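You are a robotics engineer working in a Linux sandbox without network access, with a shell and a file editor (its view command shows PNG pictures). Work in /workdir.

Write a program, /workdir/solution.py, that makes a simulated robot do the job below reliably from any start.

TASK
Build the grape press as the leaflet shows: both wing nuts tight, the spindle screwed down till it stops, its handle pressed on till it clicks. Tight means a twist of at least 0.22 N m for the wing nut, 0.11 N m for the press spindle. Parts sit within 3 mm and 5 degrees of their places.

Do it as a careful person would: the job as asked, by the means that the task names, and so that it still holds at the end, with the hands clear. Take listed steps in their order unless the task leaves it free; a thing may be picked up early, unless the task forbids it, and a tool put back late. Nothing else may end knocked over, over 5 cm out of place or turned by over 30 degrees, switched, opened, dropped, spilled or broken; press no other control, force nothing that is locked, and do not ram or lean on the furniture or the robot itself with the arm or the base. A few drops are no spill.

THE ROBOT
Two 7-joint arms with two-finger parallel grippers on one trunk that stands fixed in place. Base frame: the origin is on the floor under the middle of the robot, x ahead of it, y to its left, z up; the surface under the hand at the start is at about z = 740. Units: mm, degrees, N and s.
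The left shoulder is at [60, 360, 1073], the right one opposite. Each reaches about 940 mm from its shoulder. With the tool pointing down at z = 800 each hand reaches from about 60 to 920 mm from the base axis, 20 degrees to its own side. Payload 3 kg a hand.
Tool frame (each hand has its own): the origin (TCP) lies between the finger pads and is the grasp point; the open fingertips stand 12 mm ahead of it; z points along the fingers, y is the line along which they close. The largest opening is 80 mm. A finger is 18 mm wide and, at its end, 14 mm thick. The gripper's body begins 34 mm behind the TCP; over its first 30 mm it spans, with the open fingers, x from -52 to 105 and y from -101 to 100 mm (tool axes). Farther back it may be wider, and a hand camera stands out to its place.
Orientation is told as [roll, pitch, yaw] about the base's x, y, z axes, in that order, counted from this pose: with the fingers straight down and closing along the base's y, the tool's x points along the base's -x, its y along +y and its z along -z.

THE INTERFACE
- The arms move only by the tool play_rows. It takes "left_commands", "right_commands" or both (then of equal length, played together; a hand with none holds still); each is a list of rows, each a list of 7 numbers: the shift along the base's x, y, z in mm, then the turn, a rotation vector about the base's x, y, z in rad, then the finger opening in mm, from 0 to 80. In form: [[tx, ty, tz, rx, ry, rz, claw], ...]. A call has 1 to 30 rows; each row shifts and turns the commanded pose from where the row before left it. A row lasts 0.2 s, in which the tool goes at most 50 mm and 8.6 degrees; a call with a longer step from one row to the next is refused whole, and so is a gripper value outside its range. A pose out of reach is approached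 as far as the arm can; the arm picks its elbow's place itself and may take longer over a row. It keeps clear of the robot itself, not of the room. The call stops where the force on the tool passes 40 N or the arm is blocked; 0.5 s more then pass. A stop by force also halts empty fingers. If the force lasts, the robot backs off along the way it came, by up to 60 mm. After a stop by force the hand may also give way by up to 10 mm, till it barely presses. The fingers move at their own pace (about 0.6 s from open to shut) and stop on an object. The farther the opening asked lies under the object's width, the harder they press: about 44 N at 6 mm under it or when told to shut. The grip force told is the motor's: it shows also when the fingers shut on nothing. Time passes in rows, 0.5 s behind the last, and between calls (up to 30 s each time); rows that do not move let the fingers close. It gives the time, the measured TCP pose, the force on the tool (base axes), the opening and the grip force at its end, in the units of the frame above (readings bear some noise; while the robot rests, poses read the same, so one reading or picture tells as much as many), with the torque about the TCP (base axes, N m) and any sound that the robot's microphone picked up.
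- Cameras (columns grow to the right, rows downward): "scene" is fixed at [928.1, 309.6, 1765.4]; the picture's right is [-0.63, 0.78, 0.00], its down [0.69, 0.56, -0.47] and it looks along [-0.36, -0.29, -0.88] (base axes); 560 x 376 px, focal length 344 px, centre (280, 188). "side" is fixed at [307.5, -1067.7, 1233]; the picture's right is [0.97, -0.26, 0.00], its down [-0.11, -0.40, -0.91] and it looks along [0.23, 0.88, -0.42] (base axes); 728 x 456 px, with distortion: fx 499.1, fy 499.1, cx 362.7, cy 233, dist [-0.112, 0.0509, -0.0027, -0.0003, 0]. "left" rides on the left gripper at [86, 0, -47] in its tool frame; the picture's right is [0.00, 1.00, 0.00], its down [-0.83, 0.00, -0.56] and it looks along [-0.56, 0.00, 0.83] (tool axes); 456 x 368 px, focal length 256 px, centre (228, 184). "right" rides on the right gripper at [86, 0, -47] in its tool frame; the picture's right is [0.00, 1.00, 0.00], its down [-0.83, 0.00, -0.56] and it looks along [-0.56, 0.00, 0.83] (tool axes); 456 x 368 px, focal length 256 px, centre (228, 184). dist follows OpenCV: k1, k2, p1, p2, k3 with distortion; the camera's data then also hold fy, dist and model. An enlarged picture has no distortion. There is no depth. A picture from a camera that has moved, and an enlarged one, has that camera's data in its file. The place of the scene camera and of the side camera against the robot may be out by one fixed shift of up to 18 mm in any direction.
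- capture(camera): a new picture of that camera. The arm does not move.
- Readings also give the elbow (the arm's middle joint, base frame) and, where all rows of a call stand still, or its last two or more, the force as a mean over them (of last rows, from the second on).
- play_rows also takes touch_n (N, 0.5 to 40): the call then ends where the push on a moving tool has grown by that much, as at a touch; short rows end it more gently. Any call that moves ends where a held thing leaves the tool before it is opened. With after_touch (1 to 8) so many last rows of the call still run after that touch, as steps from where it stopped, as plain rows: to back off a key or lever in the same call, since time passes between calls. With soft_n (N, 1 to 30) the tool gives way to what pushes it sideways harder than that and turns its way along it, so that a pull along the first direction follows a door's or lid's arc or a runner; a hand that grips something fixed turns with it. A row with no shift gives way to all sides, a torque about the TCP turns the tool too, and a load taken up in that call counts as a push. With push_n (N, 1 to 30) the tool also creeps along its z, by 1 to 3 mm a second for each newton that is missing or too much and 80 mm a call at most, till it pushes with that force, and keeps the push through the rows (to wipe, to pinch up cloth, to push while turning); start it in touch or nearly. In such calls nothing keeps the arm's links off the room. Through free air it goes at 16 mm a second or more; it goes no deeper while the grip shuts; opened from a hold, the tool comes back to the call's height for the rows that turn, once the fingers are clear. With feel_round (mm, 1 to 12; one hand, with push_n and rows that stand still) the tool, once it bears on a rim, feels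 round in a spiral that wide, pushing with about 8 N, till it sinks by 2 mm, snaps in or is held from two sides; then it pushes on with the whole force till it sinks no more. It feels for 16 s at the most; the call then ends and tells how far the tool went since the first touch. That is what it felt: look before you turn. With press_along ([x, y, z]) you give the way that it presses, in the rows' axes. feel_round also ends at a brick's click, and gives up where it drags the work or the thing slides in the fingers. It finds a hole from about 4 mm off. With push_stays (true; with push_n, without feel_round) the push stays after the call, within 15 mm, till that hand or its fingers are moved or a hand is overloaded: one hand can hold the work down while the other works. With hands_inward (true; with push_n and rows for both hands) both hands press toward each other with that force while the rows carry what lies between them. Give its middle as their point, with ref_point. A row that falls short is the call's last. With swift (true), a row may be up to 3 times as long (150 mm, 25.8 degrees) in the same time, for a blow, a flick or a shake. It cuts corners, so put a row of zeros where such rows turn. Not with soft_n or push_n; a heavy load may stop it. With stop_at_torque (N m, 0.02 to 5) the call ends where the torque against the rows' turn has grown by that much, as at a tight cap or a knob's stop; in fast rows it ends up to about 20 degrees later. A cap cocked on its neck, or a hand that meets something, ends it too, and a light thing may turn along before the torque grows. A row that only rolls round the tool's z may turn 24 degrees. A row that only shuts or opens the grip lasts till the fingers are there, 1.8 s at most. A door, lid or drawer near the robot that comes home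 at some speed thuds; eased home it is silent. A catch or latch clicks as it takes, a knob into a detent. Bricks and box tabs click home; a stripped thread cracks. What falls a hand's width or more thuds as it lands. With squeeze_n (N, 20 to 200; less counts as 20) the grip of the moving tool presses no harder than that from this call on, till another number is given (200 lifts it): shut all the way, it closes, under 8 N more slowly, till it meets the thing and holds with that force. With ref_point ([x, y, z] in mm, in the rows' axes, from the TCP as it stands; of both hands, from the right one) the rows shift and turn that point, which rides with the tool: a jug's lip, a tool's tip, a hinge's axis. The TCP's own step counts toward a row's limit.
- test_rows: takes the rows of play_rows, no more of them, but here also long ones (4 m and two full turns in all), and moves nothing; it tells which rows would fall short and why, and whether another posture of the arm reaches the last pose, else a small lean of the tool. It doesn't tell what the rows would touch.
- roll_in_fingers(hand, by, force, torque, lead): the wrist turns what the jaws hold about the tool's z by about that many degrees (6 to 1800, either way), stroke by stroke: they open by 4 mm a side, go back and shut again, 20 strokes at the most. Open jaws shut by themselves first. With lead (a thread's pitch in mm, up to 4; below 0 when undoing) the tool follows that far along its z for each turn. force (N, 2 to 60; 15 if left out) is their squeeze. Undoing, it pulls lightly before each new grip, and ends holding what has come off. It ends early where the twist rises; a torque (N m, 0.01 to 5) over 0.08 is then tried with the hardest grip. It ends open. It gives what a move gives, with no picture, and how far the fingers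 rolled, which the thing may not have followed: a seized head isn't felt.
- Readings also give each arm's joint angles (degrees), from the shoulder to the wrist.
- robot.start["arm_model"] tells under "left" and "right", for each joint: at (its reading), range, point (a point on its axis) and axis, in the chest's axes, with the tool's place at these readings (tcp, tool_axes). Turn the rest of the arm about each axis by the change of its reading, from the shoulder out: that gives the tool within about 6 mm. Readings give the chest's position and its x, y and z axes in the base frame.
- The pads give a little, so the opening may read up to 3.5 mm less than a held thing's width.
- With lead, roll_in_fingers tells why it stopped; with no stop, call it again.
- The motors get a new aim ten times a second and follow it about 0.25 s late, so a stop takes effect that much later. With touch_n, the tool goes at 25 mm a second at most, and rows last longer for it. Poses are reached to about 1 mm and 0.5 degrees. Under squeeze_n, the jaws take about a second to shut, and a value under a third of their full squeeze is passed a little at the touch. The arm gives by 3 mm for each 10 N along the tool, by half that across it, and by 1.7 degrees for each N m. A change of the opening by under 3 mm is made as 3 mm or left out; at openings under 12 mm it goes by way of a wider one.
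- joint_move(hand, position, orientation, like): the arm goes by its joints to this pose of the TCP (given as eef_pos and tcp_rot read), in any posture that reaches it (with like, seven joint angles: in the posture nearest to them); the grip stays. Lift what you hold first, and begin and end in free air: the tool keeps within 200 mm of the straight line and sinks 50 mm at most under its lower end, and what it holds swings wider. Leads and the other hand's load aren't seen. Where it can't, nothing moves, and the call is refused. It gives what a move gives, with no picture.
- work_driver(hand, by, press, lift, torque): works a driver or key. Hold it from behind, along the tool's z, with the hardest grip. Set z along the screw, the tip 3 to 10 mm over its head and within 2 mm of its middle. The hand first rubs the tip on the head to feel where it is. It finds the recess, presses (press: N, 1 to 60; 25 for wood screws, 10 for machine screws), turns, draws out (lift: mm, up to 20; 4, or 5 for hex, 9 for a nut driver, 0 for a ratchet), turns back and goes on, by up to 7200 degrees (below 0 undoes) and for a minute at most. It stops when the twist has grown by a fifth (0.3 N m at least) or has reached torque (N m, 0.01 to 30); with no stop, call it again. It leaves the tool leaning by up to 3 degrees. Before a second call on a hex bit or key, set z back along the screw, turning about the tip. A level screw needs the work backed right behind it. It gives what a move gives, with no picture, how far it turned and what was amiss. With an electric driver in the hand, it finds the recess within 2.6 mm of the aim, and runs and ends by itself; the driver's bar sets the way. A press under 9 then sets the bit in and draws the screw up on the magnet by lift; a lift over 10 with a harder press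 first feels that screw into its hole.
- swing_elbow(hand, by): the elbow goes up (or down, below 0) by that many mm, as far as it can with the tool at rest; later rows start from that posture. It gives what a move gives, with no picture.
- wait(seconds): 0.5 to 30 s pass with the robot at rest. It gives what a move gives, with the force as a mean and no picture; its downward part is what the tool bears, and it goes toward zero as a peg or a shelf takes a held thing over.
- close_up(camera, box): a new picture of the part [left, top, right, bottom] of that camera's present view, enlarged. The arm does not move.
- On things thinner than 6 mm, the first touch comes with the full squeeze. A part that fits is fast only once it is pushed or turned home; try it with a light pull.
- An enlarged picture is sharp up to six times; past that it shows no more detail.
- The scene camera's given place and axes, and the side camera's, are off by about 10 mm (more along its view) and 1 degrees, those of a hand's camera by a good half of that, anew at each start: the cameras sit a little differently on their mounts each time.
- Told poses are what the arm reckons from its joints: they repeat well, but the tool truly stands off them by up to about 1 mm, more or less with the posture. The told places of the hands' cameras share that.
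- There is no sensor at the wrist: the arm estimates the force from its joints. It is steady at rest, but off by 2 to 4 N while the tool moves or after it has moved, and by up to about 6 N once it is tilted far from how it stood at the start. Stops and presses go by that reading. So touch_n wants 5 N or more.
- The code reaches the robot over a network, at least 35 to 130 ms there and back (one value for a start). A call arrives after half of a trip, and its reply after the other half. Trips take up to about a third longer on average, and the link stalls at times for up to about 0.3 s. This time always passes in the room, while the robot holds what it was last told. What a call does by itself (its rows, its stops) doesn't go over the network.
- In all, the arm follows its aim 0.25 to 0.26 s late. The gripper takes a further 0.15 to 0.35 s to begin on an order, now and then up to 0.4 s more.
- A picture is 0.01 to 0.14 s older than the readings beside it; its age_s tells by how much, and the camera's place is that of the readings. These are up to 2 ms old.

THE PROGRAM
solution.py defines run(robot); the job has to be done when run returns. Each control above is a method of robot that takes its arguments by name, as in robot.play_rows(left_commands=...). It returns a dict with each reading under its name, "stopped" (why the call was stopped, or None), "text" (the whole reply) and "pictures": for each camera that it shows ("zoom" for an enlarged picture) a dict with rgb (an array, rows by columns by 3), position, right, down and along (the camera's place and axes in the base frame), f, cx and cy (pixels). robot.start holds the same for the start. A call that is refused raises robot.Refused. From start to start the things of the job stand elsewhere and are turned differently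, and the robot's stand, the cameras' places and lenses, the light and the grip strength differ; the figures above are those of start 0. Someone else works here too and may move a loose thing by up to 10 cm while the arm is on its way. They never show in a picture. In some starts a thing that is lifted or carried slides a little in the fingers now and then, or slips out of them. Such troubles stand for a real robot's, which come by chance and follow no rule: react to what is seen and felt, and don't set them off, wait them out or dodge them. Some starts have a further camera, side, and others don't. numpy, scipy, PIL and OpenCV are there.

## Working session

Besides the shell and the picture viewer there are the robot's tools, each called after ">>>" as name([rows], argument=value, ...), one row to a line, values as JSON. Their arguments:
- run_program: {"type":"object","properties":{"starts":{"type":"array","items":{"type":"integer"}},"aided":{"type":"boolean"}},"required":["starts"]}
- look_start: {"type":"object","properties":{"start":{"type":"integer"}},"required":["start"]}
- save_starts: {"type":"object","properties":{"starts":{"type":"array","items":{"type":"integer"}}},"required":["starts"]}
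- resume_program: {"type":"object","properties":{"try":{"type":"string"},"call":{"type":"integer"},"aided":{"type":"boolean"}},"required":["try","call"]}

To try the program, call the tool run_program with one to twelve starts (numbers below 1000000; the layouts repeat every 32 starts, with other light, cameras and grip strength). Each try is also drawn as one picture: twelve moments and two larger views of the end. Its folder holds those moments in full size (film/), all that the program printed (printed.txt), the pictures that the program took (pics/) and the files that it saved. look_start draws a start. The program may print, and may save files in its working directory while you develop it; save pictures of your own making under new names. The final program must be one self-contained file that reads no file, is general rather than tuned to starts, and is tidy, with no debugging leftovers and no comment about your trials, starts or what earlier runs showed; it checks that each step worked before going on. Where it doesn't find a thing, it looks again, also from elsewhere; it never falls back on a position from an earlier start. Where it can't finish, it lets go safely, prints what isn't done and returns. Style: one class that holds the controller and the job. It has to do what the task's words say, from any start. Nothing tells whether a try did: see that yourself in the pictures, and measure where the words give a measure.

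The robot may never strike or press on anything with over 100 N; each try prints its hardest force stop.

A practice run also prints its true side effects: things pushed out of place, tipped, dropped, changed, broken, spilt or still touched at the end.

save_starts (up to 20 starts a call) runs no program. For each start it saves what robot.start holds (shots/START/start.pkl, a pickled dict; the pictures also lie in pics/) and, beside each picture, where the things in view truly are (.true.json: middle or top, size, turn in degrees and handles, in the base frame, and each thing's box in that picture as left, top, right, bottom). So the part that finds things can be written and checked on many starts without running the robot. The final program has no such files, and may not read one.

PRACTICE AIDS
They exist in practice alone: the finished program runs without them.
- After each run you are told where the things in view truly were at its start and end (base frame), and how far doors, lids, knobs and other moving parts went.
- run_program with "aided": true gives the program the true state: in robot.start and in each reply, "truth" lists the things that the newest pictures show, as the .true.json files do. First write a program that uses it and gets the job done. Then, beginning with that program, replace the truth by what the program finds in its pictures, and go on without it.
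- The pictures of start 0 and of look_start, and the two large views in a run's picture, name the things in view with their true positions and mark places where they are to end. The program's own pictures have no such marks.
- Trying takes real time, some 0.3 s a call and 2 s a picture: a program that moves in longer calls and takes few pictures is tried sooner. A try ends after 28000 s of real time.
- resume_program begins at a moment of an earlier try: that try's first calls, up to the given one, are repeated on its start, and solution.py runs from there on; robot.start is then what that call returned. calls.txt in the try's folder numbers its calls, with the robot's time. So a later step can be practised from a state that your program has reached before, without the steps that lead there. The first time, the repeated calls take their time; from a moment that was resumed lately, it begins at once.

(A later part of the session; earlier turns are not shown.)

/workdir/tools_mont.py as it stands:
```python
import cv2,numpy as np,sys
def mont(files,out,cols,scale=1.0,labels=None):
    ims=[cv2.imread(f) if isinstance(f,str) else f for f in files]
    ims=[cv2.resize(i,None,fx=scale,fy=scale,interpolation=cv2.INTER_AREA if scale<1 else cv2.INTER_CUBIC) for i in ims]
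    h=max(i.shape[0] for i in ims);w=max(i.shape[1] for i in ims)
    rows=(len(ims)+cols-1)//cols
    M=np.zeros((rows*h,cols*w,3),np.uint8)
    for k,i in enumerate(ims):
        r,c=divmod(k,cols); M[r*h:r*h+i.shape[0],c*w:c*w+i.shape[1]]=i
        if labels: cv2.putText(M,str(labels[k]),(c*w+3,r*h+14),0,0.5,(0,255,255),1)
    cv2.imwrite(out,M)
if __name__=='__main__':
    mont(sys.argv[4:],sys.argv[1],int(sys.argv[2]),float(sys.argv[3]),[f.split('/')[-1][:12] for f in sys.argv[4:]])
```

```bash
cd /workdir && cat src/i_handle.py src/j_run.py src/z_dev.py dev.py
```

```text
    # Handling.

    def grips(self, thing):
        """Whether the jaws hold something as wide as the thing's grip.  A nut may turn in a grip that only moves it."""
        width = thing.grip.width
        narrowest = min(width, 18) if thing.kind == "nut" and not thing.grip.mounts else width
        return max(narrowest - 4.5, 1.2) < self.read("finger_gap") < width + 2.5

    def check_hold(self):
        """Measures how the held thing sits in the fingers."""
        held, tool = self.held, self.pose()
        held.frame = tool @ inverse(held.grip.frame)
        if not self.grips(held):
            raise RuntimeError(f"the {held.kind} has slipped")
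        views, body, others = [self.close_view(held)], SHAPES[held.kind], placed(self.things(held))
        seen = track(views, body, held.frame, freedom((3, 0.6), 3, 1.5, (1.5, 5), tool), others, tool[:3, 3])
        if seen.score < 0.45:
            slid = fit(views, body, held.frame, freedom((7, 0.6), 7, 2, (2, 14), tool), 18, others, tool[:3, 3])
            seen = slid if slid.score > seen.score + 0.08 else seen
        self.keep("hold", views, held, seen)  #D
        self.note(f"hold {held.kind} {seen.score:.2f} len {seen.length:.0f} {delta(held.frame, seen.frame, tool)} gap {self.read('finger_gap')}")  #D
        if seen.score > 0.25:
            held.frame, held.grip.frame = seen.frame, inverse(seen.frame) @ tool

    def hover(self, hand, tool, opening):
        self.work_with(hand)
        self.opening[hand] = float(opening)
        self.travel(self.over(tool), rest=3)

    def descend(self, tool, force=8):
        """Goes straight down to a frame, or till it touches.  Gives the height that is left."""
        above = shift(0, 0, self.aim[2, 3] - tool[2, 3]) @ tool
        if gap_between(self.aim, above) > 0.2 or angle_between(self.aim, above) > 0.2:
            self.glide(path(self.aim, above, 10))
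        self.feel_toward(tool, force)
        return self.pose()[2, 3] - tool[2, 3]

    def lift_off(self):
        self.glide(path(self.aim, self.over(self.aim), 15), rest=3)

    def let_go(self, opening):
        if self.pose()[2, 3] > self.aim[2, 3] + 1.2:
            self.play([shift(0, 0, self.pose()[2, 3] - self.aim[2, 3]) @ self.aim])
        self.jaws(opening)
        self.held = None

    def pick(self, thing, move):
        tool = thing.frame @ move.grip.frame
        left = self.descend(tool)
        if left > 3.5:
            raise RuntimeError(f"something is in the way to the {thing.kind}")
        if self.aim[2, 3] > tool[2, 3] + 0.1:
            self.play([shift(0, 0, 1.5) @ self.aim])
        self.jaws(0)
        thing.grip = Item(**vars(move.grip))
        thing.grip.frame = thing.grip.frame @ shift(carry(inverse(tool), self.pose()[:3, 3]) * (1, 0, 1))
        if not self.grips(thing):
            raise RuntimeError(f"the fingers missed the {thing.kind}")
        self.held = thing
        way = [shift(0, 0, 1.5) @ self.aim, shift(move.slide + (0, 0, 1.5)) @ self.aim] if move.slide.any() else []
        for stop in way + [shift(move.slide + (0, 0, 30)) @ self.aim]:
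            if self.feel_toward(stop, 16):
                raise RuntimeError(f"the {thing.kind} has caught on something")
        self.lift_off()
        self.check_hold()

    def drag(self, thing, move):
        tool = shift(0, 0, -4) @ thing.frame @ move.grip.frame
        if self.descend(tool, 12) > 7:
            raise RuntimeError(f"something is in the way to the {thing.kind}")
        start = self.aim
        self.play(path(start, shift(move.slide) @ start, 4), touch_n=20)
        thing.frame, thing.shut_in = shift((self.aim - start)[:3, 3] * (1, 1, 0)) @ thing.frame, None
        self.lift_off()
        self.inspect(thing)

    def sight_seat(self, move):
        """The frame that the held thing is to get, as the camera sees the press from close by."""
        if move.seat.place is None:
            return move.goal
        guide = self.first(STEPS[self.held.kind].guide)
        view = self.close_view(guide)
        seen = fit([view], SHAPES[guide.kind], guide.frame, freedom(1.5, 1, 0.5, 0), 4, placed(self.things(guide)))
        self.keep("seat", [view], guide, seen)  #D
        self.note(f"seat {guide.kind} {seen.score:.2f} len {seen.length:.0f} {delta(guide.frame, seen.frame)}")  #D
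        return seen.frame @ inverse(guide.frame) @ move.goal if seen.score > 0.3 else move.goal

    def insert(self, move):
        """Lowers the held thing onto its seat from just over it.  Tells whether it got there."""
        thing, above = self.held, shift(0, 0, move.seat.entry + 8)
        self.feel_toward(above @ move.goal @ thing.grip.frame)
        self.play([], rest=2)
        self.check_hold()
        goal = self.sight_seat(move)
        tool = goal @ thing.grip.frame
        self.glide(path(self.aim, above @ tool, 10))
        if move.seat.place is None:
            return self.descend(shift(0, 0, -4) @ tool, 7) < 10
        beyond = 0 if thing.kind == "sleeve" else 3
        left = self.descend(shift(0, 0, -beyond) @ tool, 14) - beyond
        self.note(f"put {thing.kind} {delta(tool, self.pose())} F {self.read('force')}")  #D
        if left > 2.8:
            self.play([], rest=3, push_n=14, feel_round=3, press_along=[0, 0, -1])
            self.check_hold()
            left = thing.frame[2, 3] - goal[2, 3]
            self.note(f"FELT {thing.kind} left {left:.1f} {delta(tool, self.pose())} F {self.read('force')}")  #D
        return left <= 2.8

    def put(self, move):
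        thing, place = self.held, move.seat.place
        self.travel(self.over(shift(0, 0, move.seat.entry + 8) @ move.goal @ thing.grip.frame))
        self.heard = ""
        if not self.insert(move):
            self.shunned += [move.goal[:2, 3]] * (place is None)
            raise RuntimeError(f"the {thing.kind} does not go down to its seat")
        if move.seat.stroke:
            self.play([nudged(self.aim, share * np.r_[0, 0, -1.5, 0, 0, -np.radians(move.seat.stroke)], move.goal[:3, 3])
                       for share in np.linspace(0.1, 1, 10)], stop_at_torque=0.5)
        released = self.pose() @ inverse(thing.grip.frame)
        self.let_go(thing.grip.width + 9)
        if place is None:
            thing.frame, thing.resting, thing.shut_in = tidied(thing.kind, move.goal), True, False
        else:
            rise = STEPS[thing.kind].stop * (thing.kind in (*THREADS, "handle"))
            yaw = heading((inverse(place) @ released)[:, 0]) * (thing.kind == "nut")
            thing.frame, thing.resting = place @ shift(0, 0, rise) @ turn("z", yaw), False
        self.lift_off()
        if place is None:
            self.confirm(thing)
        elif not self.is_there(thing):
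            self.inspect(thing)

    def is_there(self, thing):
        """Whether a close look shows a part of the press sitting where it is thought to be."""
        view = self.close_view(thing)
        seen = track([view], SHAPES[thing.kind], thing.frame, freedom(3, 3, 3, 3), placed(self.things(thing)))
        self.keep("seated", [view], thing, seen)  #D
        self.note(f"seated {thing.kind} {seen.score:.2f} len {seen.length:.0f} {delta(thing.frame, seen.frame)}")  #D
        return seen.score > 0.8 * PROOF[thing.kind] and sits(thing.kind, seen.frame, thing.frame)

    def set_down(self):
        """Lowers what the jaws hold onto a free part of the bench, however it sits, and lets go of it."""
        thing, start = self.held, self.aim
        spots, spare = free_spots(self.relief(thing), self.bench, SHAPES[thing.kind].radius)
        costs = np.linalg.norm(spots - start[:2, 3], axis=1) + 3 * np.maximum(90 - spare, 0)
        floor = BENCH_Z + 3 - min(carry(start, points)[:, 2].min() for points in hand_skin(40))
        lows = (shift(*(spot - start[:2, 3]), floor) @ start for spot in spots[np.argsort(costs)])
        low = next((low for low in lows if self.hold_cost(self.hand, low, 40, self.relief(thing)) < np.inf), None)
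        if low is None:
            raise RuntimeError(f"there is no room to put the {thing.kind} down")
        self.travel(self.over(low))
        self.descend(low, 7)
        self.let_go(min(self.read("finger_gap") + 20, 80))
        self.lose(thing, low[:3, 3])
        self.lift_off()

    # Screwing and pressing.

    def twist(self, by, sink=0.0, pace=15, **options):
        """Rolls the tool, clockwise as seen from above, while it sinks."""
        shares = np.linspace(0, 1, int(abs(by) // pace) + 2)[1:]
        return self.play([shift(0, 0, -sink * share) @ self.aim @ turn("z", by * share) for share in shares], **options)

    def stroke_left(self, hand, roll, stroke):
        """How much is left, at this angle of the last joint, of a stroke in the middle of that joint's range."""
        return stroke / 2 + SIDE[hand] * (roll - np.degrees(self.arms[hand].limits[6].mean()))

    def tighten(self, thread):
        """Turns on in small steps.  Tells whether the twist got as high as it should; the arm's give measures it too."""
        twists = [0.0]
        for _ in range((310 - thread.stroke) // 10):
            self.twist(5, rest=3)
            give = wrap(heading(self.pose()[:, 0]) - heading(self.aim[:, 0]))
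            twists.append((give / GIVE + self.read("ft_torque")[2]) / 2)
            if min(twists[-2:]) > thread.torque:
                break
        self.note(f"tighten {np.round(twists[1:], 2).tolist()} gap {self.read('finger_gap')}")  #D
        return min(twists[-2:]) > thread.torque

    def screw_grip(self, thing):
        """The hand and the grip, square on a nut's hub or on the spindle's collar, for the longest first stroke."""
        thread, relief, options = THREADS[thing.kind], self.relief(thing), []
        for hand, yaw in product(HANDS, ROUND if thing.kind in ALIKE else (0, 180)):
            grip = tool_frame((0, 0, thread.spot), yaw)
            joints = self.posture(hand, thing.frame @ grip, 12)
            if joints is not None:
                left = self.stroke_left(hand, np.degrees(joints[6]), thread.stroke)
                cost = self.hold_cost(hand, shift(0, 0, 6) @ thing.frame @ grip, thread.opening, relief)
                options.append((cost + 0.02 * abs(left - thread.stroke) + 6 * (hand != self.hand) + 50 * (left < 30), hand, grip))
        if not options:
            raise RuntimeError(f"the {thing.kind} is out of reach")
        return min(options, key=lambda option: option[0])[1:]

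    def screw_home(self, thing):
        """Screws a nut or the spindle down, stroke by stroke, till it is tight."""
        thread = THREADS[thing.kind]
        hand, grip = self.screw_grip(thing)
        self.hover(hand, thing.frame @ grip, thread.opening)
        view = self.close_view(thing)
        seen = fit([view], SHAPES[thing.kind], thing.frame, freedom(1, 1, 10 * (thing.kind == "nut"), 0), 4, placed(self.things(thing)))
        self.note(f"screw {thing.kind} {hand} {seen.score:.2f} {delta(thing.frame, seen.frame)}")  #D
        if self.descend((seen.frame if seen.score > 0.3 else thing.frame) @ grip) > 4:
            raise RuntimeError(f"something is in the way to the {thing.kind}")
        lowest, tight, push = thing.place[2, 3] + thread.spot, False, 1.5
        for _ in range(int((self.aim[2, 3] - lowest + 3) / thread.pitch * 360 / thread.stroke) + 4):
            self.jaws(0)
            if not -5 < self.read("finger_gap") - thread.width < 8:
                raise RuntimeError(f"the fingers missed the {thing.kind}")
            by = self.stroke_left(hand, self.read("joint angles")[6], thread.stroke)
            end = shift(0, 0, -np.clip(self.aim[2, 3] - lowest, 0, by * thread.pitch / 360)) @ self.aim @ turn("z", by)
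            if self.twist(by, self.aim[2, 3] - end[2, 3] + push, stop_at_torque=0.1 + thread.torque * 0.6):
                tight = self.tighten(thread)
            if tight:
                break
            past = wrap(heading(end[:, 0]) - heading(self.aim[:, 0]) + 100) - 100
            self.jaws(thread.opening)
            self.twist(-thread.stroke - past * (thing.kind in ALIKE), self.aim[2, 3] - end[2, 3], 23)
            push = 0
        tight = tight or (self.jaws(0) or self.tighten(thread))
        thing.frame = thing.place @ turn("z", heading((inverse(thing.place) @ self.pose())[:, 0]) * (thing.kind == "nut"))
        self.let_go(thread.opening)
        self.lift_off()
        height = self.height_of(thing)
        if not tight or height > 2.5:
            thing.frame = shift(0, 0, max(height, 0)) @ thing.frame
            raise RuntimeError(f"the {thing.kind} is not tight")
        thing.home = True

    def height_of(self, thing):
        """How far a close look shows a screwed part to stand over its place."""
        views, others = [self.close_view(thing)], placed(self.things(thing))
        yaws = (0, -25, 25) if thing.kind == "nut" else (0,)
        fits = [(fit(views, SHAPES[thing.kind], thing.frame @ shift(0, 0, rise) @ turn("z", yaw), freedom(0.5, 2, 10 * (thing.kind == "nut"), 0), 4, others), rise)
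                for rise in np.arange(0, STEPS[thing.kind].stop + 1, 4) for yaw in yaws]
        seen = max(fits, key=lambda entry: entry[0].score - 0.05 * (entry[1] > 0))[0]
        self.keep("height", views, thing, seen)  #D
        self.note(f"height {thing.kind} {seen.score:.2f} {delta(thing.frame, seen.frame)}")  #D
        thing.frame = thing.place @ turn("z", heading((inverse(thing.place) @ seen.frame)[:, 0]))
        return seen.frame[2, 3] - thing.place[2, 3]

    def press_home(self, thing):
        """Presses on the handle's hub with the shut fingertips till it clicks."""
        relief = self.relief(thing)
        tools = [(hand, thing.place @ tool_frame((0, 0, 31.8), yaw)) for hand in HANDS for yaw in ROUND]
        hand, tool = min(tools, key=lambda way: self.hold_cost(*way, 0, relief) + 6 * (way[0] != self.hand))
        if not self.clicked():
            self.hover(hand, tool, 0)
            self.descend(tool)
        for _ in range(14):
            if self.clicked() or self.read("force")[2] > 34:
                break
            self.play([shift(0, 0, -2) @ self.aim], rest=2)
            self.note(f"press {delta(tool, self.pose())} F {self.read('force')} {self.heard}")  #D
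        self.lift_off()
        if not self.clicked():
            raise RuntimeError("the handle has not clicked")
        thing.frame, thing.home = thing.place, True

    def clicked(self):
        return "snap" in self.heard or "click" in self.heard

    # The job.

    def due(self):
        """The kind of part that the leaflet asks for next, or None."""
        return next((kind for kind in STEPS if self.open_places(kind)), None)

    def missing(self):
        kinds = [thing.kind for thing in self.things()]
        return [kind for kind in PROOF for _ in range(COUNTS.get(kind, 1) - kinds.count(kind))]

    def note_seated(self):
        """Counts the loose parts that sit on their places as parts of the press."""
        for thing in list(self.loose):
            rise = STEPS[thing.kind].stop * (thing.kind in (*THREADS, "handle"))
            for place in self.open_places(thing.kind):
                if thing is not self.held and sits(thing.kind, thing.frame, place, rise):
                    self.forget(thing)
                    local = inverse(place) @ thing.frame
                    thing.frame = place @ shift(0, 0, np.clip(local[2, 3], 0, rise)) @ turn("z", heading(local[:, 0]) * (thing.kind == "nut"))
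                    thing.place, thing.home = place, not rise
                    self.fixed.append(thing)
                    self.note(f"MOUNTED {thing.kind}")  #D

    def search(self):
        """Looks for what is missing, each time in another way."""
        self.searches += 1
        if self.searches % 3 == 2:
            self.look_round(self.first("base").frame[:3, 3])
        else:
            self.look_everywhere(self.searches)

    def move_part(self, due):
        option = self.next_move(due)
        if option is None:
            self.doubts += [middle_of(thing) for thing in self.loose if thing.kind == due][:1]
            raise RuntimeError(f"no {due} can be picked up")
        thing, move = option
        self.note(f"plan {thing.kind} {show(thing.frame)} {move.hand} lean {lean_of(thing.frame @ move.grip.frame):.0f} slide {move.slide.round()}" + (f" w{move.grip.width} /{lean_of(move.goal @ move.grip.frame):.0f} to {show(move.goal)} cost {move.cost:.0f}" if move.seat else " DRAG"))  #D
        if (tilt_of(thing.frame) > 5 or not thing.resting) and thing is not self.inspected:
            return self.inspect(thing)
        self.hover(move.hand, thing.frame @ move.grip.frame, move.grip.opening)
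        if self.confirm(thing):
            self.inspected, thing.looks = None, 0
            thing.moves += 1
            if move.seat is None:
                return self.drag(thing, move)
            self.pick(thing, move)
            self.put(move)

    def step(self):
        """Does the next thing that the job needs.  Tells whether there was one."""
        if self.bench is None:
            self.survey()
            return True
        self.note_seated()
        self.save()  #D
        due, missing = self.due(), self.missing()
        unfinished = next((thing for thing in self.fixed if thing.kind in STEPS and not thing.home), None)
        self.searches *= bool(missing)
        if self.held:
            self.held.moves += 1
            move = self.grips(self.held) and self.plan(self.held, self.held.kind == due and self.held.moves % 3 != 0)
            self.put(move) if move else self.set_down()
        elif self.doubts:
            self.look_round(self.doubts.pop())
        elif unfinished:
            self.screw_home(unfinished) if unfinished.kind in THREADS else self.press_home(unfinished)
        elif due is None:
            return False
        elif missing and not self.searches or not any(thing.kind == due for thing in self.loose):
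            if self.searches >= 6:
                return False
            self.search()
        else:
            self.move_part(due)
        return True

    def recover(self):
        """After a trouble: gets the hand clear, and notes where to look."""
        self.aim = self.pose()
        gap, low = self.read("finger_gap"), self.over(self.aim)[2, 3] - self.aim[2, 3] > 5
        if self.held and gap < 1.2:
            self.lose(self.held, self.aim[:3, 3])
            self.held = None
        elif not self.held and low:
            self.doubts.append(self.aim[:3, 3])
        if not self.held and not self.opening[self.hand]:
            self.jaws(min(gap + 9, 80))
        self.feel_toward(self.over(self.aim), 25)

    def undone(self):
        if self.bench is None:
            return list(STEPS)
        homes = [thing.kind for thing in self.fixed if thing.kind in STEPS and thing.home]
        return [kind for kind in STEPS if homes.count(kind) < COUNTS.get(kind, 1)]

    def run(self):
        troubles = 0
        for _ in range(250):
            try:
                if troubles > 24 or not self.step():
                    break
            except (RuntimeError, self.robot.Refused) as trouble:
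                print("Trouble:", trouble)
                self.note(f"TROUBLE {str(trouble)[:150]} @{traceback.extract_tb(trouble.__traceback__)[2].name}>{traceback.extract_tb(trouble.__traceback__)[-2].name}")  #D
                troubles += 1
                self.recover()
        if self.held:
            self.set_down()
        self.park()
        print("Not done: " + ", ".join(self.undone()) if self.undone() else "The press is built.")


def run(robot):
    PressBuilder(robot).run()


import pickle, os, time, traceback  #D
def show(T): return '(%.1f %.1f %.1f y%.1f t%.1f)' % (*T[:3, 3], heading(T[:3, 0]) if tilt_of(T) < 45 else heading(T[:3, 2]), tilt_of(T))  #D
def delta(a, b, axes=None):  #D
    R = np.eye(3) if axes is None else axes[:3, :3]; p = a[:3, 3] if axes is None else axes[:3, 3]; D = b @ inverse(a)  #D
    return 'd[%.1f %.1f %.1f|%.1f %.1f %.1f]' % (*((carry(D, p) - p) @ R), *(np.degrees(rotvec_of(D)) @ R))  #D
def _note(self, s):  #D
    with open('log.txt', 'a') as f: f.write('%d %.0f %s\n' % (getattr(self, 'calls', 0), self.reading['clock'], s))  #D
def _trace(self, control, arguments, reply):  #D
    self.calls = getattr(self, 'calls', 0) + 1  #D
    if control in ('capture', 'close_up'): return  #D
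    a = {k: (len(v) if k.endswith('commands') else v) for k, v in arguments.items()}  #D
    with open('trace.txt', 'a') as f: f.write('%d %.1f %s %s | %s %s F%s T%s gap %s J%s | %s\n' % (self.calls, self.reading['clock'], control, a, self.read('eef_pos').tolist(), self.read('tcp_rot').tolist(), self.read('force').tolist(), self.read('ft_torque').tolist(), self.read('finger_gap'), self.read('joint angles').round().astype(int).tolist(), reply.get('stopped')))  #D
    with open('text.txt', 'a') as f: f.write('== %d\n%s\n' % (self.calls, '\n'.join(l for l in reply['text'].split('\n') if not l.startswith(('left_', 'right_', 'chest', 'clock')))))  #D
def _keep(self, name, views, *more):  #D
    os.makedirs('kept', exist_ok=True); pickle.dump((views, more, self.things()), open('kept/%d_%s.pkl' % (self.calls, name), 'wb'))  #D
def _save(self):  #D
    os.makedirs('state', exist_ok=True)  #D
    pickle.dump({k: v for k, v in vars(self).items() if k not in ('robot', 'mapped', 'reading')} | {'reading': {k: v for k, v in self.reading.items() if k != 'pictures'}, 'mapped': None}, open('state/%d.pkl' % self.calls, 'wb'))  #D
def resumed(robot, tr, call):  #D
    j = PressBuilder.__new__(PressBuilder); j.__dict__.update(pickle.load(open(f'/workdir/runs/{tr}/state/{call}.pkl', 'rb'))); j.robot = robot; j.reading.update(robot.start); j.aim = getattr(j, 'aim', j.pose()); return j  #D
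PressBuilder.note, PressBuilder.trace, PressBuilder.keep, PressBuilder.save = _note, _trace, _keep, _save  #D
"""development helpers: builds press.py from src/, overlays, ortho pictures"""
import glob,os,sys,pickle,importlib
import numpy as np,cv2
def build(out='/workdir/press.py'):
    s=''.join(open(f).read() for f in sorted(glob.glob('/workdir/src/*.py')))
    if not os.path.exists(out) or open(out).read()!=s: open(out,'w').write(s)
    return s
build()
sys.path.insert(0,'/workdir')
import press as P
from tools_mont import mont
def overlay(view,things,others=(),scale=2,color=(0,255,0),img=None):
    im=cv2.resize(view.rgb[...,::-1],None,fx=scale,fy=scale,interpolation=cv2.INTER_CUBIC) if img is None else img
    for body,frame in things:
        s=P.visible_edges(view,body,frame,others,3000)
        for p,r in zip(s.pixels,s.rim):
            cv2.circle(im,tuple(np.round(((p+.5)*scale-.5)*8).astype(int).tolist()),6,color if r else (255,255,0),-1,cv2.LINE_AA,3)
    return im
def ortho(view,frame,half,res=0.25,grid=10):
    """picture on the xy plane of frame; x right, y up"""
    hx,hy=np.broadcast_to(half,2)
    X,Y=np.meshgrid(np.arange(-hx,hx+res/2,res),np.arange(hy,-hy-res/2,-res))
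    uv,_=P.project(view,P.carry(frame,np.dstack([X,Y,0*X])))
    im=cv2.remap(view.rgb[...,::-1],uv.astype(np.float32),None,cv2.INTER_CUBIC).copy()
    o=im.copy()
    for x in np.arange(-(hx//grid)*grid,hx+1,grid):
        c=int(round((x+hx)/res)); cv2.line(o,(c,0),(c,im.shape[0]),(255,255,0),1); cv2.putText(im,str(int(x)),(c+2,12),0,.35,(0,255,255),1)
    for y in np.arange(-(hy//grid)*grid,hy+1,grid):
        c=int(round((hy-y)/res)); cv2.line(o,(0,c),(im.shape[1],c),(255,255,0),1); cv2.putText(im,str(int(y)),(2,c-2),0,.35,(0,255,255),1)
    return cv2.addWeighted(im,.75,o,.25,0)
def show(T):
    return '(%.1f %.1f %.1f y%.1f t%.1f)'%(*T[:3,3],P.heading(T[:3,0]) if P.tilt_of(T)<45 else P.heading(T[:3,2]),P.tilt_of(T))
```

```bash
cd /workdir && OMP_NUM_THREADS=1 python -c "import dev; print('ok')"
```

```text
ok
```

>>> run_program(starts=[9,19,11])

```text
start 9: the program ran to its end; ended at 1336 s after 1337 calls; force stops 0; side effects: none; picture: runs/025_start9/film.png
truly, at the start (base frame, mm): oak stave middle [586.0, 424.0, 787.0], turned -163.0 degrees; oak stave middle [670.0, 405.0, 787.0], turned 97.0 degrees; oak stave middle [454.0, 333.0, 787.0], turned 36.0 degrees; oak stave middle [734.0, 129.0, 787.0], turned 12.0 degrees; oak stave middle [493.0, 52.0, 787.0], turned -18.0 degrees; oak stave middle [756.0, 318.0, 787.0], turned 144.0 degrees; oak stave middle [430.0, 281.0, 787.0], turned 45.0 degrees; oak stave middle [795.0, -40.0, 787.0], turned -16.0 degrees; wooden ram middle [722.0, 215.0, 781.0], turned 109.0 degrees; iron hoop middle [813.0, -247.0, 748.0], turned -34.0 degrees; spacer sleeve middle [745.0, 21.0, 758.0], turned -77.0 degrees; spacer sleeve middle [612.0, -270.0, 758.0], turned 128.0 degrees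; oak crossbeam middle [455.0, -306.0, 752.0], turned 78.0 degrees; wing nut middle [498.0, -53.0, 750.0], turned -30.0 degrees; wing nut middle [629.0, -177.0, 750.0], turned 74.0 degrees; press spindle middle [716.0, -168.0, 751.0], turned -15.0 degrees
truly, at the end (base frame, mm): oak stave middle [656.0, 46.0, 829.0], turned 157.0 degrees; oak stave middle [618.0, 46.0, 829.0], turned -158.0 degrees; oak stave middle [656.0, -46.0, 829.0], turned 22.0 degrees; oak stave middle [683.0, -20.0, 829.0], turned 67.0 degrees; oak stave middle [591.0, 19.0, 829.0], turned 67.0 degrees; oak stave middle [591.0, -19.0, 829.0], turned 112.0 degrees; oak stave middle [683.0, 19.0, 829.0], turned 113.0 degrees; oak stave middle [617.0, -46.0, 829.0], turned -23.0 degrees; wooden ram middle [637.0, 0.0, 845.0], turned -41.0 degrees; iron hoop middle [637.0, 0.0, 869.0], turned -90.0 degrees; spacer sleeve middle [637.0, 98.0, 873.0], turned -84.0 degrees; spacer sleeve middle [637.0, -98.0, 873.0], turned -22.0 degrees; oak crossbeam middle [555.0, -195.0, 762.0], turned 89.0 degrees; wing nut middle [625.0, -496.0, 750.0], turned 0.0 degrees; wing nut middle [777.0, -272.0, 750.0], turned 0.0 degrees; press spindle middle [716.0, -168.0, 752.0], turned -14.0 degrees
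Trouble: stopped in row 9 (left hand): the held thing left the tool; the commanded pose is now the measured one
Trouble: no beam can be picked up
Trouble: no beam can be picked up
Trouble: no beam can be picked up
Trouble: no beam can be picked up
Trouble: no beam can be picked up
Trouble: no beam can be picked up
Trouble: no beam can be picked up
Trouble: no beam can be picked up
Trouble: no beam can be picked up
Trouble: no beam can be picked up
Trouble: no beam can be picked up
Trouble: no beam can be picked up
Trouble: no beam can be picked up
Trouble: no beam can be picked up
Trouble: no beam can be picked up
Trouble: no beam can be picked up
Trouble: no beam can be picked up
Trouble: no beam can be picked up
Trouble: no beam can be picked up
Trouble: no beam can be picked up
Trouble: no beam can be picked up
Trouble: no beam can be picked up
Trouble: no beam can be picked up
Trouble: no beam can be picked up
Not done: beam, nut, spindle, handle

start 19: the program ran to its end; ended at 882 s after 618 calls; force stops 1, the hardest at 52 N; side effects: none; picture: runs/025_start19/film.png
truly, at the start (base frame, mm): oak stave middle [359.0, 199.0, 787.0], turned 127.0 degrees; oak stave middle [261.0, 276.0, 787.0], turned -117.0 degrees; oak stave middle [658.0, 215.0, 787.0], turned 45.0 degrees; oak stave middle [582.0, 381.0, 787.0], turned -112.0 degrees; oak stave middle [555.0, 209.0, 787.0], turned 120.0 degrees; oak stave middle [590.0, 55.0, 787.0], turned -83.0 degrees; oak stave middle [495.0, 272.0, 787.0], turned 99.0 degrees; oak stave middle [380.0, -36.0, 787.0], turned 133.0 degrees; wooden ram middle [579.0, 295.0, 781.0], turned -84.0 degrees; iron hoop middle [721.0, -107.0, 748.0], turned -122.0 degrees; spacer sleeve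 middle [316.0, 114.0, 758.0], turned 51.0 degrees; spacer sleeve middle [275.0, -95.0, 758.0], turned -143.0 degrees; oak crossbeam middle [350.0, -326.0, 752.0], turned 79.0 degrees; wing nut middle [312.0, -166.0, 750.0], turned 95.0 degrees; wing nut middle [306.0, -7.0, 750.0], turned -91.0 degrees; press spindle middle [673.0, -121.0, 761.0], turned 65.0 degrees
truly, at the end (base frame, mm): oak stave middle [441.0, 69.0, 829.0], turned 67.0 degrees; oak stave middle [506.0, 3.0, 829.0], turned -157.0 degrees; oak stave middle [441.0, 31.0, 829.0], turned -68.0 degrees; oak stave middle [533.0, 31.0, 830.0], turned 68.0 degrees; oak stave middle [468.0, 4.0, 829.0], turned 157.0 degrees; oak stave middle [468.0, 96.0, 829.0], turned -158.0 degrees; oak stave middle [506.0, 96.0, 830.0], turned 157.0 degrees; oak stave middle [533.0, 69.0, 830.0], turned -67.0 degrees; wooden ram middle [487.0, 51.0, 845.0], turned -115.0 degrees; iron hoop middle [486.0, 49.0, 869.0], turned 90.0 degrees; spacer sleeve middle [300.0, 138.0, 751.0], turned 33.0 degrees; spacer sleeve middle [487.0, -48.0, 873.0], turned -143.0 degrees; oak crossbeam middle [350.0, -326.0, 752.0], turned 79.0 degrees; wing nut middle [312.0, -166.0, 750.0], turned 95.0 degrees; wing nut middle [306.0, -7.0, 750.0], turned -91.0 degrees; press spindle middle [701.0, -321.0, 751.0], turned -179.0 degrees
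Trouble: the arm fell short
Trouble: stopped in row 10 (right hand): the force on the tool passed its limit at 52 N (the readings are from after the stop); the commanded pose is now the measured one
Trouble: stopped in row 8 (right hand): the held thing left the tool; the commanded pose is now the measured one
Trouble: the arm fell short
Trouble: the arm fell short
Trouble: the arm fell short
Trouble: the arm fell short
Trouble: the arm fell short
Trouble: the arm fell short
Trouble: the arm fell short
Trouble: the arm fell short
Trouble: the arm fell short
Trouble: the arm fell short
Trouble: the arm fell short
Trouble: the arm fell short
Trouble: the arm fell short
Trouble: the arm fell short
Trouble: the arm fell short
Trouble: the arm fell short
Trouble: the arm fell short
Trouble: the arm fell short
Trouble: the arm fell short
Trouble: the arm fell short
Trouble: the arm fell short
Trouble: the arm fell short
Not done: sleeve, beam, nut, spindle, handle

start 11: the program ran to its end; ended at 1715 s after 1507 calls; force stops 1, the hardest at 47 N; side effects: none; picture: runs/025_start11/film.png
truly, at the start (base frame, mm): oak stave middle [600.0, 213.0, 787.0], turned -179.0 degrees; oak stave middle [527.0, 342.0, 747.0], turned -91.0 degrees; oak stave middle [517.0, 219.0, 787.0], turned 81.0 degrees; oak stave middle [403.0, 185.0, 787.0], turned -61.0 degrees; oak stave middle [538.0, 431.0, 747.0], turned 105.0 degrees; oak stave middle [444.0, 478.0, 787.0], turned 27.0 degrees; oak stave middle [582.0, 271.0, 787.0], turned 155.0 degrees; oak stave middle [601.0, 155.0, 787.0], turned -124.0 degrees; wooden ram middle [633.0, 2.0, 781.0], turned -24.0 degrees; iron hoop middle [568.0, -190.0, 748.0], turned -3.0 degrees; spacer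 sleeve middle [459.0, -81.0, 758.0], turned 31.0 degrees; spacer sleeve middle [360.0, -350.0, 758.0], turned 54.0 degrees; oak crossbeam middle [326.0, -169.0, 752.0], turned -98.0 degrees; wing nut middle [443.0, -318.0, 750.0], turned -6.0 degrees; wing nut middle [332.0, 88.0, 750.0], turned 15.0 degrees; press spindle middle [620.0, -95.0, 751.0], turned -126.0 degrees
truly, at the end (base frame, mm): oak stave middle [441.0, 70.0, 829.0], turned 67.0 degrees; oak stave middle [468.0, 96.0, 830.0], turned 22.0 degrees; oak stave middle [506.0, 4.0, 829.0], turned 21.0 degrees; oak stave middle [533.0, 69.0, 829.0], turned 112.0 degrees; oak stave middle [467.0, 4.0, 830.0], turned 157.0 degrees; oak stave middle [506.0, 96.0, 830.0], turned -23.0 degrees; oak stave middle [441.0, 31.0, 829.0], turned 112.0 degrees; oak stave middle [533.0, 31.0, 829.0], turned -112.0 degrees; wooden ram middle [487.0, 50.0, 845.0], turned -113.0 degrees; iron hoop middle [487.0, 50.0, 869.0], turned 90.0 degrees; spacer sleeve middle [486.0, 148.0, 873.0], turned 23.0 degrees; spacer sleeve middle [487.0, -48.0, 873.0], turned 53.0 degrees; oak crossbeam middle [486.0, 50.0, 903.0], turned -90.0 degrees; wing nut middle [487.0, -48.0, 920.0], turned -142.0 degrees; wing nut middle [332.0, 88.0, 750.0], turned 15.0 degrees; press spindle middle [620.0, -95.0, 752.0], turned -127.0 degrees
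Trouble: the stave does not go down to its seat
Trouble: the stave does not go down to its seat
Trouble: the stave has slipped
Trouble: stopped in row 13 (left hand): the held thing left the tool; the commanded pose is now the measured one
Trouble: the fingers missed the nut
Trouble: the fingers missed the nut
Trouble: the fingers missed the nut
Trouble: the fingers missed the nut
Trouble: the fingers missed the nut
Trouble: the fingers missed the nut
Trouble: the fingers missed the nut
Trouble: the fingers missed the nut
Trouble: the fingers missed the nut
Trouble: the fingers missed the nut
Trouble: the fingers missed the nut
Trouble: the fingers missed the nut
Trouble: the fingers missed the nut
Trouble: the fingers missed the nut
Trouble: the fingers missed the nut
Trouble: the fingers missed the nut
Trouble: the fingers missed the nut
Trouble: the fingers missed the nut
Trouble: the fingers missed the nut
Trouble: the fingers missed the nut
Trouble: the fingers missed the nut
Not done: nut, spindle, handle
```

```bash
cd /workdir && cat runs/025_start9/log.txt | cut -c1-190 | head -150
```

```text
78 66 calibrated left (637.1 0.5 740.3 y0.0 t0.0) 0.60
154 129 calibrated right (636.9 0.1 739.6 y-0.0 t0.0) 0.67
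154 129 found stave (795.2 -39.7 738.9 y-15.4 t0.1) 0.70 free
154 129 found stave (733.9 129.6 740.0 y-168.8 t0.0) 0.59 
154 129 found stave (492.9 52.2 740.0 y-17.9 t0.0) 0.63 
154 129 found stave (669.9 405.6 740.0 y96.7 t0.0) 0.61 
154 129 found stave (756.1 318.6 740.0 y-35.6 t0.0) 0.64 
154 129 found stave (430.0 281.4 740.0 y44.8 t0.0) 0.60 
154 129 found stave (586.0 424.5 740.0 y-163.0 t0.0) 0.62 
154 129 found stave (454.1 333.4 740.0 y36.8 t0.0) 0.59 
154 129 found beam (455.0 -305.9 740.0 y78.4 t0.0) 0.57 
154 129 found ram (721.7 216.0 740.0 y0.0 t0.0) 0.56 
154 129 found sleeve (744.4 21.6 740.0 y0.0 t0.0) 0.46 
154 129 found sleeve (611.5 -270.2 740.0 y0.0 t0.0) 0.37 
154 129 found handle (536.3 -442.6 740.0 y-88.1 t0.0) 0.63 
154 129 found hoop (812.8 -247.1 740.0 y145.8 t0.0) 0.67 
154 129 found stand (666.7 -384.9 740.0 y-90.0 t0.0) 0.51 
154 129 found rack (566.9 281.6 740.0 y-90.0 t0.0) 0.43 
154 129 found spindle (741.6 -134.2 745.2 y-127.3 t83.3) 0.46 free
154 129 found nut (629.1 -176.8 740.0 y74.3 t0.0) 0.61 
154 129 found nut (498.1 -52.6 740.0 y-29.6 t0.0) 0.56 
154 129 plan sleeve (744.4 21.6 740.0 y0.0 t0.0) left lean 8 slide [0. 0. 0.] w23 /8 to (551.0 -220.7 740.0 y0.0 t0.0) cost 19
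159 171 confirm sleeve 0.70 d[0.1 0.2 0.0|0.0 0.0 0.2] far 0.70 d[0.1 0.2 0.0|0.0 0.0 7.6]
166 181 hold sleeve 0.59 len 159 d[-0.2 -0.2 -0.1|0.3 0.2 -0.0] gap 21.1
171 191 hold sleeve 0.59 len 160 d[0.2 -0.2 0.6|0.2 0.0 -0.0] gap 21.1
177 197 confirm sleeve 0.62 d[0.8 0.3 0.0|0.0 0.0 0.5] far 0.62 d[0.8 0.3 0.0|0.0 0.0 2.2]
177 197 plan stave (756.1 318.6 740.0 y-35.6 t0.0) left lean 0 slide [0. 0. 0.] w14 /0 to (590.8 -18.8 782.0 y-67.5 t0.0) cost 0
181 206 confirm stave 0.64 d[-0.2 -0.2 -0.0|0.0 -0.0 -0.2] far 0.64 d[-0.2 -0.2 0.0|-0.0 -0.0 -0.3]
188 215 hold stave 0.72 len 225 d[-0.1 0.2 -0.4|-0.2 0.1 0.2] gap 14.1
193 224 hold stave 0.64 len 225 d[0.2 -0.2 0.1|0.1 0.2 -0.4] gap 14.1
194 224 seat base 0.67 len 1506 d[-0.0 0.3 0.3|0.0 0.0 -0.0]
196 227 put stave d[0.1 -0.4 -0.2|0.3 -0.1 -0.2] F [-1.4  0.   7.9]
201 230 seated stave 0.62 len 223 d[-0.1 0.3 -0.0|0.1 0.0 -0.1]
201 230 MOUNTED stave
201 230 plan stave (733.9 129.6 740.0 y-168.8 t0.0) left lean 0 slide [0. 0. 0.] w14 /0 to (683.2 -18.8 782.0 y-112.5 t0.0) cost 3
204 238 confirm stave 0.57 d[0.0 0.3 0.0|0.0 0.0 0.5] far 0.57 d[0.0 0.3 0.0|-0.0 -0.0 0.6]
211 248 hold stave 0.60 len 226 d[-0.1 -0.4 0.1|0.1 0.4 -0.7] gap 14.1
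216 256 hold stave 0.66 len 226 d[0.1 0.1 -0.1|-0.1 -0.1 0.2] gap 14.1
217 256 seat base 0.57 len 1410 d[-0.3 0.1 0.2|0.0 0.0 0.1]
219 259 put stave d[-0.2 -0.3 -0.1|-0.1 -0.4 -0.2] F [-0.8  0.3  7.6]
224 262 seated stave 0.56 len 223 d[-0.0 0.1 0.1|0.1 -0.1 -0.1]
224 262 MOUNTED stave
224 262 plan stave (492.9 52.2 740.0 y-17.9 t0.0) left lean 0 slide [0. 0. 0.] w14 /0 to (590.8 19.4 782.0 y67.5 t0.0) cost 5
227 269 confirm stave 0.66 d[0.1 0.3 0.0|0.0 0.0 0.2] far 0.66 d[0.1 0.3 0.0|0.0 0.0 0.3]
234 278 hold stave 0.75 len 219 d[-0.3 0.1 -0.5|0.3 -0.0 0.1] gap 14.1
239 288 hold stave 0.61 len 179 d[-0.2 -0.3 -0.1|-0.0 0.2 -0.4] gap 14.1
240 288 seat base 0.70 len 1323 d[0.6 0.3 0.0|0.0 0.0 0.1]
242 291 put stave d[0.4 -0.6 0.3|0.0 0.2 -0.1] F [-0.9 -2.1  3.2]
246 294 seated stave 0.61 len 189 d[0.0 0.0 0.2|-0.0 0.2 -0.2]
246 294 MOUNTED stave
246 294 plan stave (586.0 424.5 740.0 y-163.0 t0.0) left lean 8 slide [0. 0. 0.] w14 /8 to (656.1 46.5 782.0 y157.5 t0.0) cost 8
250 305 confirm stave 0.60 d[0.0 0.3 -0.0|0.0 0.0 -0.0] far 0.60 d[0.0 0.3 -0.0|0.0 0.0 -0.0]
257 315 hold stave 0.69 len 220 d[-0.3 -0.3 0.0|0.3 -0.0 -0.5] gap 14.1
262 323 hold stave 0.73 len 219 d[-0.1 -0.0 -0.2|-0.2 0.1 0.0] gap 14.1
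263 323 seat base 0.64 len 1214 d[-0.1 0.5 0.1|0.0 0.0 0.1]
265 326 put stave d[-0.0 -0.3 0.0|-0.0 0.0 0.1] F [1.4 0.1 7.5]
270 330 seated stave 0.72 len 221 d[0.3 0.3 0.0|-0.2 -0.2 -0.0]
270 330 MOUNTED stave
270 330 plan stave (669.9 405.6 740.0 y96.7 t0.0) left lean 8 slide [0. 0. 0.] w14 /8 to (617.9 46.5 782.0 y-157.5 t0.0) cost 8
274 342 confirm stave 0.53 d[0.1 -0.0 -0.0|0.0 0.0 0.0] far 0.53 d[0.1 -0.0 -0.0|0.0 0.0 0.0]
280 351 hold stave 0.61 len 231 d[-0.2 -0.3 -0.0|0.1 0.2 -0.4] gap 14.1
286 365 hold stave 0.61 len 202 d[0.3 -0.1 0.2|-0.1 0.2 -0.1] gap 14.1
287 365 seat base 0.63 len 1576 d[0.0 0.2 0.5|0.0 0.0 -0.0]
289 368 put stave d[-0.5 0.1 -0.7|0.0 0.0 -0.2] F [-1.3 -1.4  4.9]
294 372 seated stave 0.57 len 199 d[-0.1 0.3 0.1|-0.1 -0.1 0.0]
294 372 MOUNTED stave
294 372 plan stave (454.1 333.4 740.0 y36.8 t0.0) left lean 7 slide [0. 0. 0.] w14 /8 to (656.1 -45.9 782.0 y22.5 t0.0) cost 13
297 378 confirm stave 0.57 d[-0.4 0.2 0.0|-0.0 -0.0 -0.4] far 0.57 d[-0.4 0.2 0.0|0.0 -0.0 -0.4]
304 387 hold stave 0.68 len 220 d[0.4 -0.3 0.2|0.0 0.2 -0.5] gap 14.1
309 397 hold stave 0.58 len 176 d[-0.2 -0.2 -0.2|-0.1 0.1 -0.3] gap 14.1
310 397 seat base 0.53 len 1140 d[-0.2 0.4 0.2|0.0 0.0 -0.1]
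312 400 put stave d[-0.3 0.3 -0.1|-0.1 -0.2 0.1] F [ 1.4 -2.5  5.2]
317 405 seated stave 0.52 len 181 d[0.0 0.1 -0.1|-0.2 -0.0 -0.2]
317 405 MOUNTED stave
317 405 plan stave (430.0 281.4 740.0 y44.8 t0.0) right lean 0 slide [0. 0. 0.] w14 /0 to (683.2 19.4 782.0 y112.5 t0.0) cost 5
323 423 confirm stave 0.69 d[-0.6 -0.7 0.0|0.0 0.0 -0.2] far 0.69 d[-0.6 -0.7 0.0|0.0 0.0 -0.2]
330 433 hold stave 0.81 len 231 d[0.0 0.2 0.3|-0.1 -0.4 0.2] gap 14.1
335 442 hold stave 0.65 len 192 d[-0.2 -0.1 -0.1|0.0 0.1 -0.2] gap 14.1
336 442 seat base 0.59 len 1033 d[-0.1 -0.1 -0.5|0.0 0.0 0.0]
338 445 put stave d[-0.0 -0.4 0.1|-0.1 0.1 0.2] F [-0.1 -3.1  8.6]
343 449 seated stave 0.50 len 195 d[0.1 -0.1 -0.2|0.1 0.0 0.1]
343 449 MOUNTED stave
343 449 plan stave (795.2 -39.7 738.9 y-15.4 t0.1) right lean 8 slide [0. 0. 0.] w14 /8 to (617.9 -45.9 782.0 y-22.5 t0.0) cost 8
352 461 inspect stave 0.74 (795.2 -39.7 738.9 y-15.4 t0.1) -> (794.8 -39.9 739.1 y-15.6 t0.1) 3 free
352 461 plan stave (794.8 -39.9 739.1 y-15.6 t0.1) right lean 8 slide [0. 0. 0.] w14 /8 to (617.9 -45.9 782.0 y-22.5 t0.0) cost 8
356 470 confirm stave 0.66 d[0.1 0.1 0.1|0.0 -0.0 -0.1] far 0.66 d[0.1 0.2 0.1|0.0 -0.0 -0.2]
362 479 hold stave 0.75 len 235 d[-0.1 -0.1 -0.2|-0.1 -0.1 -0.0] gap 14.1
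367 488 hold stave 0.71 len 202 d[0.1 -0.1 0.0|-0.0 0.1 -0.1] gap 14.1
368 488 seat base 0.69 len 1243 d[-0.1 0.0 -0.3|0.0 0.0 -0.1]
370 490 put stave d[-0.0 -0.1 -0.7|-0.1 -0.0 0.1] F [ 0.4 -0.8  5.4]
375 494 seated stave 0.74 len 206 d[-0.1 -0.5 0.1|0.0 -0.1 -0.1]
375 494 MOUNTED stave
375 494 plan ram (721.7 216.0 740.0 y0.0 t0.0) left lean 0 slide [0. 0. 0.] w22 /0 to (637.0 0.3 803.7 y-150.0 t0.0) cost 5
380 509 confirm ram 0.52 d[-0.1 0.2 -0.0|0.0 0.0 0.2] far 0.52 d[-0.1 0.2 -0.0|0.0 0.0 0.7]
387 518 hold ram 0.43 len 542 d[-0.4 -0.2 2.4|0.1 0.8 0.0] gap 21.8
393 529 hold ram 0.59 len 541 d[-0.0 0.1 0.6|-0.2 -0.4 -0.0] gap 21.8
394 529 seat base 0.63 len 978 d[0.2 0.2 0.1|0.0 0.0 0.1]
396 534 put ram d[0.9 0.1 0.8|-0.1 0.1 0.1] F [-0.4 -2.6  9.8]
402 539 seated ram 0.65 len 388 d[-0.1 0.4 0.6|-0.2 0.1 -0.0]
402 539 MOUNTED ram
402 539 plan hoop (812.8 -247.1 740.0 y145.8 t0.0) right lean 8 slide [0. 0. 0.] w8 /8 to (637.0 0.3 861.0 y90.0 t0.0) cost 7
406 551 confirm hoop 0.78 d[0.1 0.1 -0.0|0.0 -0.0 0.1] far 0.78 d[0.1 0.1 0.0|0.0 -0.0 0.1]
413 563 hold hoop 0.79 len 149 d[0.0 0.1 0.6|-0.0 2.0 -0.0] gap 7.7
418 569 hold hoop 0.81 len 158 d[-0.2 -0.0 0.4|-0.0 0.5 0.0] gap 7.7
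419 569 seat base 0.69 len 1892 d[0.0 -0.2 -0.3|0.0 0.0 0.0]
421 572 put hoop d[0.6 -0.1 -0.6|0.1 -0.4 0.2] F [-0.8  1.2  4.2]
426 575 seated hoop 0.83 len 291 d[0.2 -0.2 -0.4|0.0 0.1 0.4]
426 575 MOUNTED hoop
426 575 plan sleeve (611.5 -270.2 740.0 y0.0 t0.0) right lean 0 slide [0. 0. 0.] w23 /0 to (637.0 -97.7 861.0 y-150.0 t0.0) cost 6
429 589 confirm sleeve 0.66 d[-0.1 0.5 0.0|0.0 0.0 1.3] far 0.67 d[-0.1 0.5 0.0|0.0 0.0 4.6]
436 600 hold sleeve 0.64 len 154 d[-0.1 -0.0 0.6|-0.1 -0.2 -0.0] gap 21.1
442 609 hold sleeve 0.67 len 157 d[-0.5 -0.1 -0.4|0.1 -0.1 0.0] gap 21.1
443 609 seat base 0.62 len 1528 d[-0.2 0.2 -0.5|0.0 0.0 -0.0]
445 614 put sleeve d[0.3 -0.1 0.1|0.1 0.1 -0.3] F [ 1.1 -0.8  1.4]
449 617 seated sleeve 0.67 len 169 d[-0.5 -0.5 -0.3|0.1 0.0 0.0]
449 617 MOUNTED sleeve
449 617 plan sleeve (551.8 -220.4 740.0 y-0.0 t0.0) right lean 0 slide [0. 0. 0.] w23 /0 to (637.0 98.3 861.0 y-0.0 t0.0) cost 7
452 625 confirm sleeve 0.61 d[-0.0 -1.3 0.0|0.0 0.0 0.9] far 0.60 d[-0.0 -1.3 0.0|0.0 0.0 12.2]
459 636 hold sleeve 0.65 len 180 d[-0.6 0.0 0.2|-0.0 -0.2 -0.0] gap 22.1
464 641 hold sleeve 0.68 len 180 d[-0.3 0.0 0.3|-0.0 0.0 -0.0] gap 22.1
466 641 seat base 0.61 len 716 d[-0.1 0.0 -0.1|0.0 0.0 -0.0]
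468 646 put sleeve d[0.3 0.1 -0.0|0.1 0.3 0.1] F [0.  0.5 0. ]
472 649 seated sleeve 0.61 len 168 d[-0.1 0.1 -0.2|0.1 0.0 0.0]
472 649 MOUNTED sleeve
472 649 plan beam (455.0 -305.9 740.0 y78.4 t0.0) left lean 0 slide [0. 0. 0.] w34 /0 to (637.0 0.3 890.5 y90.0 t0.0) cost 2
478 668 confirm beam 0.34 d[0.1 0.6 0.0|0.0 0.0 0.1] far 0.34 d[0.1 0.6 0.0|0.0 0.0 0.1]
484 680 hold beam 0.70 len 308 d[-0.2 -0.1 0.1|0.0 -0.5 -0.0] gap 33.9
485 683 TROUBLE stopped in row 9 (left hand): the held thing left the tool; the commanded pose is now the measured one @move_part>travel
519 713 found beam (554.7 -191.7 764.0 y147.4 t180.0) 0.37 
519 713 plan nut (498.1 -52.6 740.0 y-29.6 t0.0) right lean 8 slide [0. 0. 0.] w38 /8 to (651.0 -270.7 740.0 y0.0 t0.0) cost 17
522 722 confirm nut 0.75 d[-0.3 -0.3 0.0|0.0 0.0 0.0] far 0.74 d[-0.3 -0.3 0.0|0.0 0.0 0.0]
529 734 hold nut 0.72 len 160 d[0.3 0.2 0.5|-0.0 0.0 -0.1] gap 37.1
535 744 hold nut 0.63 len 160 d[-0.2 -0.0 0.2|0.0 -0.1 -0.0] gap 37.1
541 750 confirm nut 0.68 d[-0.2 0.5 0.0|0.0 0.0 0.2] far 0.68 d[-0.2 0.5 0.0|0.0 0.0 0.2]
541 750 plan nut (629.1 -176.8 740.0 y74.3 t0.0) right lean 8 slide [0. 0. 0.] w18 /8 to (776.0 -270.7 740.0 y0.0 t0.0) cost 17
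544 755 confirm nut 0.69 d[-0.5 -0.3 -0.0|0.0 0.0 0.0] far 0.69 d[-0.5 -0.3 -0.0|0.0 0.0 0.0]
551 767 hold nut 0.74 len 152 d[0.6 0.1 0.8|-0.0 0.1 0.0] gap 16.3
556 777 hold nut 0.71 len 149 d[-0.0 0.1 -0.2|-0.0 -0.0 0.0] gap 16.3
562 783 confirm nut 0.73 d[0.2 -1.0 0.0|0.0 0.0 0.1] far 0.73 d[0.2 -1.0 0.0|0.0 0.0 0.1]
562 783 plan nut (650.8 -270.2 740.0 y0.2 t0.0) right lean 0 slide [0. 0. 0.] w38 /0 to (626.0 -495.7 740.0 y0.0 t0.0) cost 9
565 790 confirm nut 0.67 d[0.2 0.1 0.0|0.0 0.0 0.0] far 0.67 d[0.2 0.1 0.0|0.0 0.0 0.0]
571 801 hold nut 0.75 len 162 d[0.2 0.1 6.8|0.1 -0.4 -0.0] gap 37.1
576 810 hold nut 0.62 len 162 d[0.1 0.1 0.1|-0.1 0.1 -0.0] gap 37.1
582 816 confirm nut 0.70 d[-0.8 -0.2 0.0|0.0 0.0 -0.1] far 0.70 d[-0.8 -0.2 0.0|0.0 0.0 -0.1]
582 816 plan handle (536.3 -442.6 740.0 y-88.1 t0.0) right lean 0 slide [0. 0. 0.] w24 /0 to (651.0 -270.7 740.0 y60.0 t0.0) cost 13
585 825 confirm handle 0.71 d[0.0 -0.0 0.0|0.0 0.0 -0.0] far 0.71 d[0.0 -0.0 0.0|0.0 0.0 -0.0]
591 835 hold handle 0.48 len 294 d[-0.3 0.0 0.3|0.0 -0.2 0.2] gap 23.7
596 847 hold handle 0.53 len 294 d[-0.1 0.2 0.5|-0.0 0.1 0.1] gap 23.7
602 853 confirm handle 0.70 d[-0.2 -0.1 0.0|0.0 0.0 0.4] far 0.70 d[-0.2 -0.1 0.0|0.0 0.0 0.4]
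602 853 plan handle (650.8 -270.8 740.0 y60.4 t0.0) right lean 0 slide [0. 0. 0.] w24 /0 to (776.0 -470.7 740.0 y0.0 t0.0) cost 13
```

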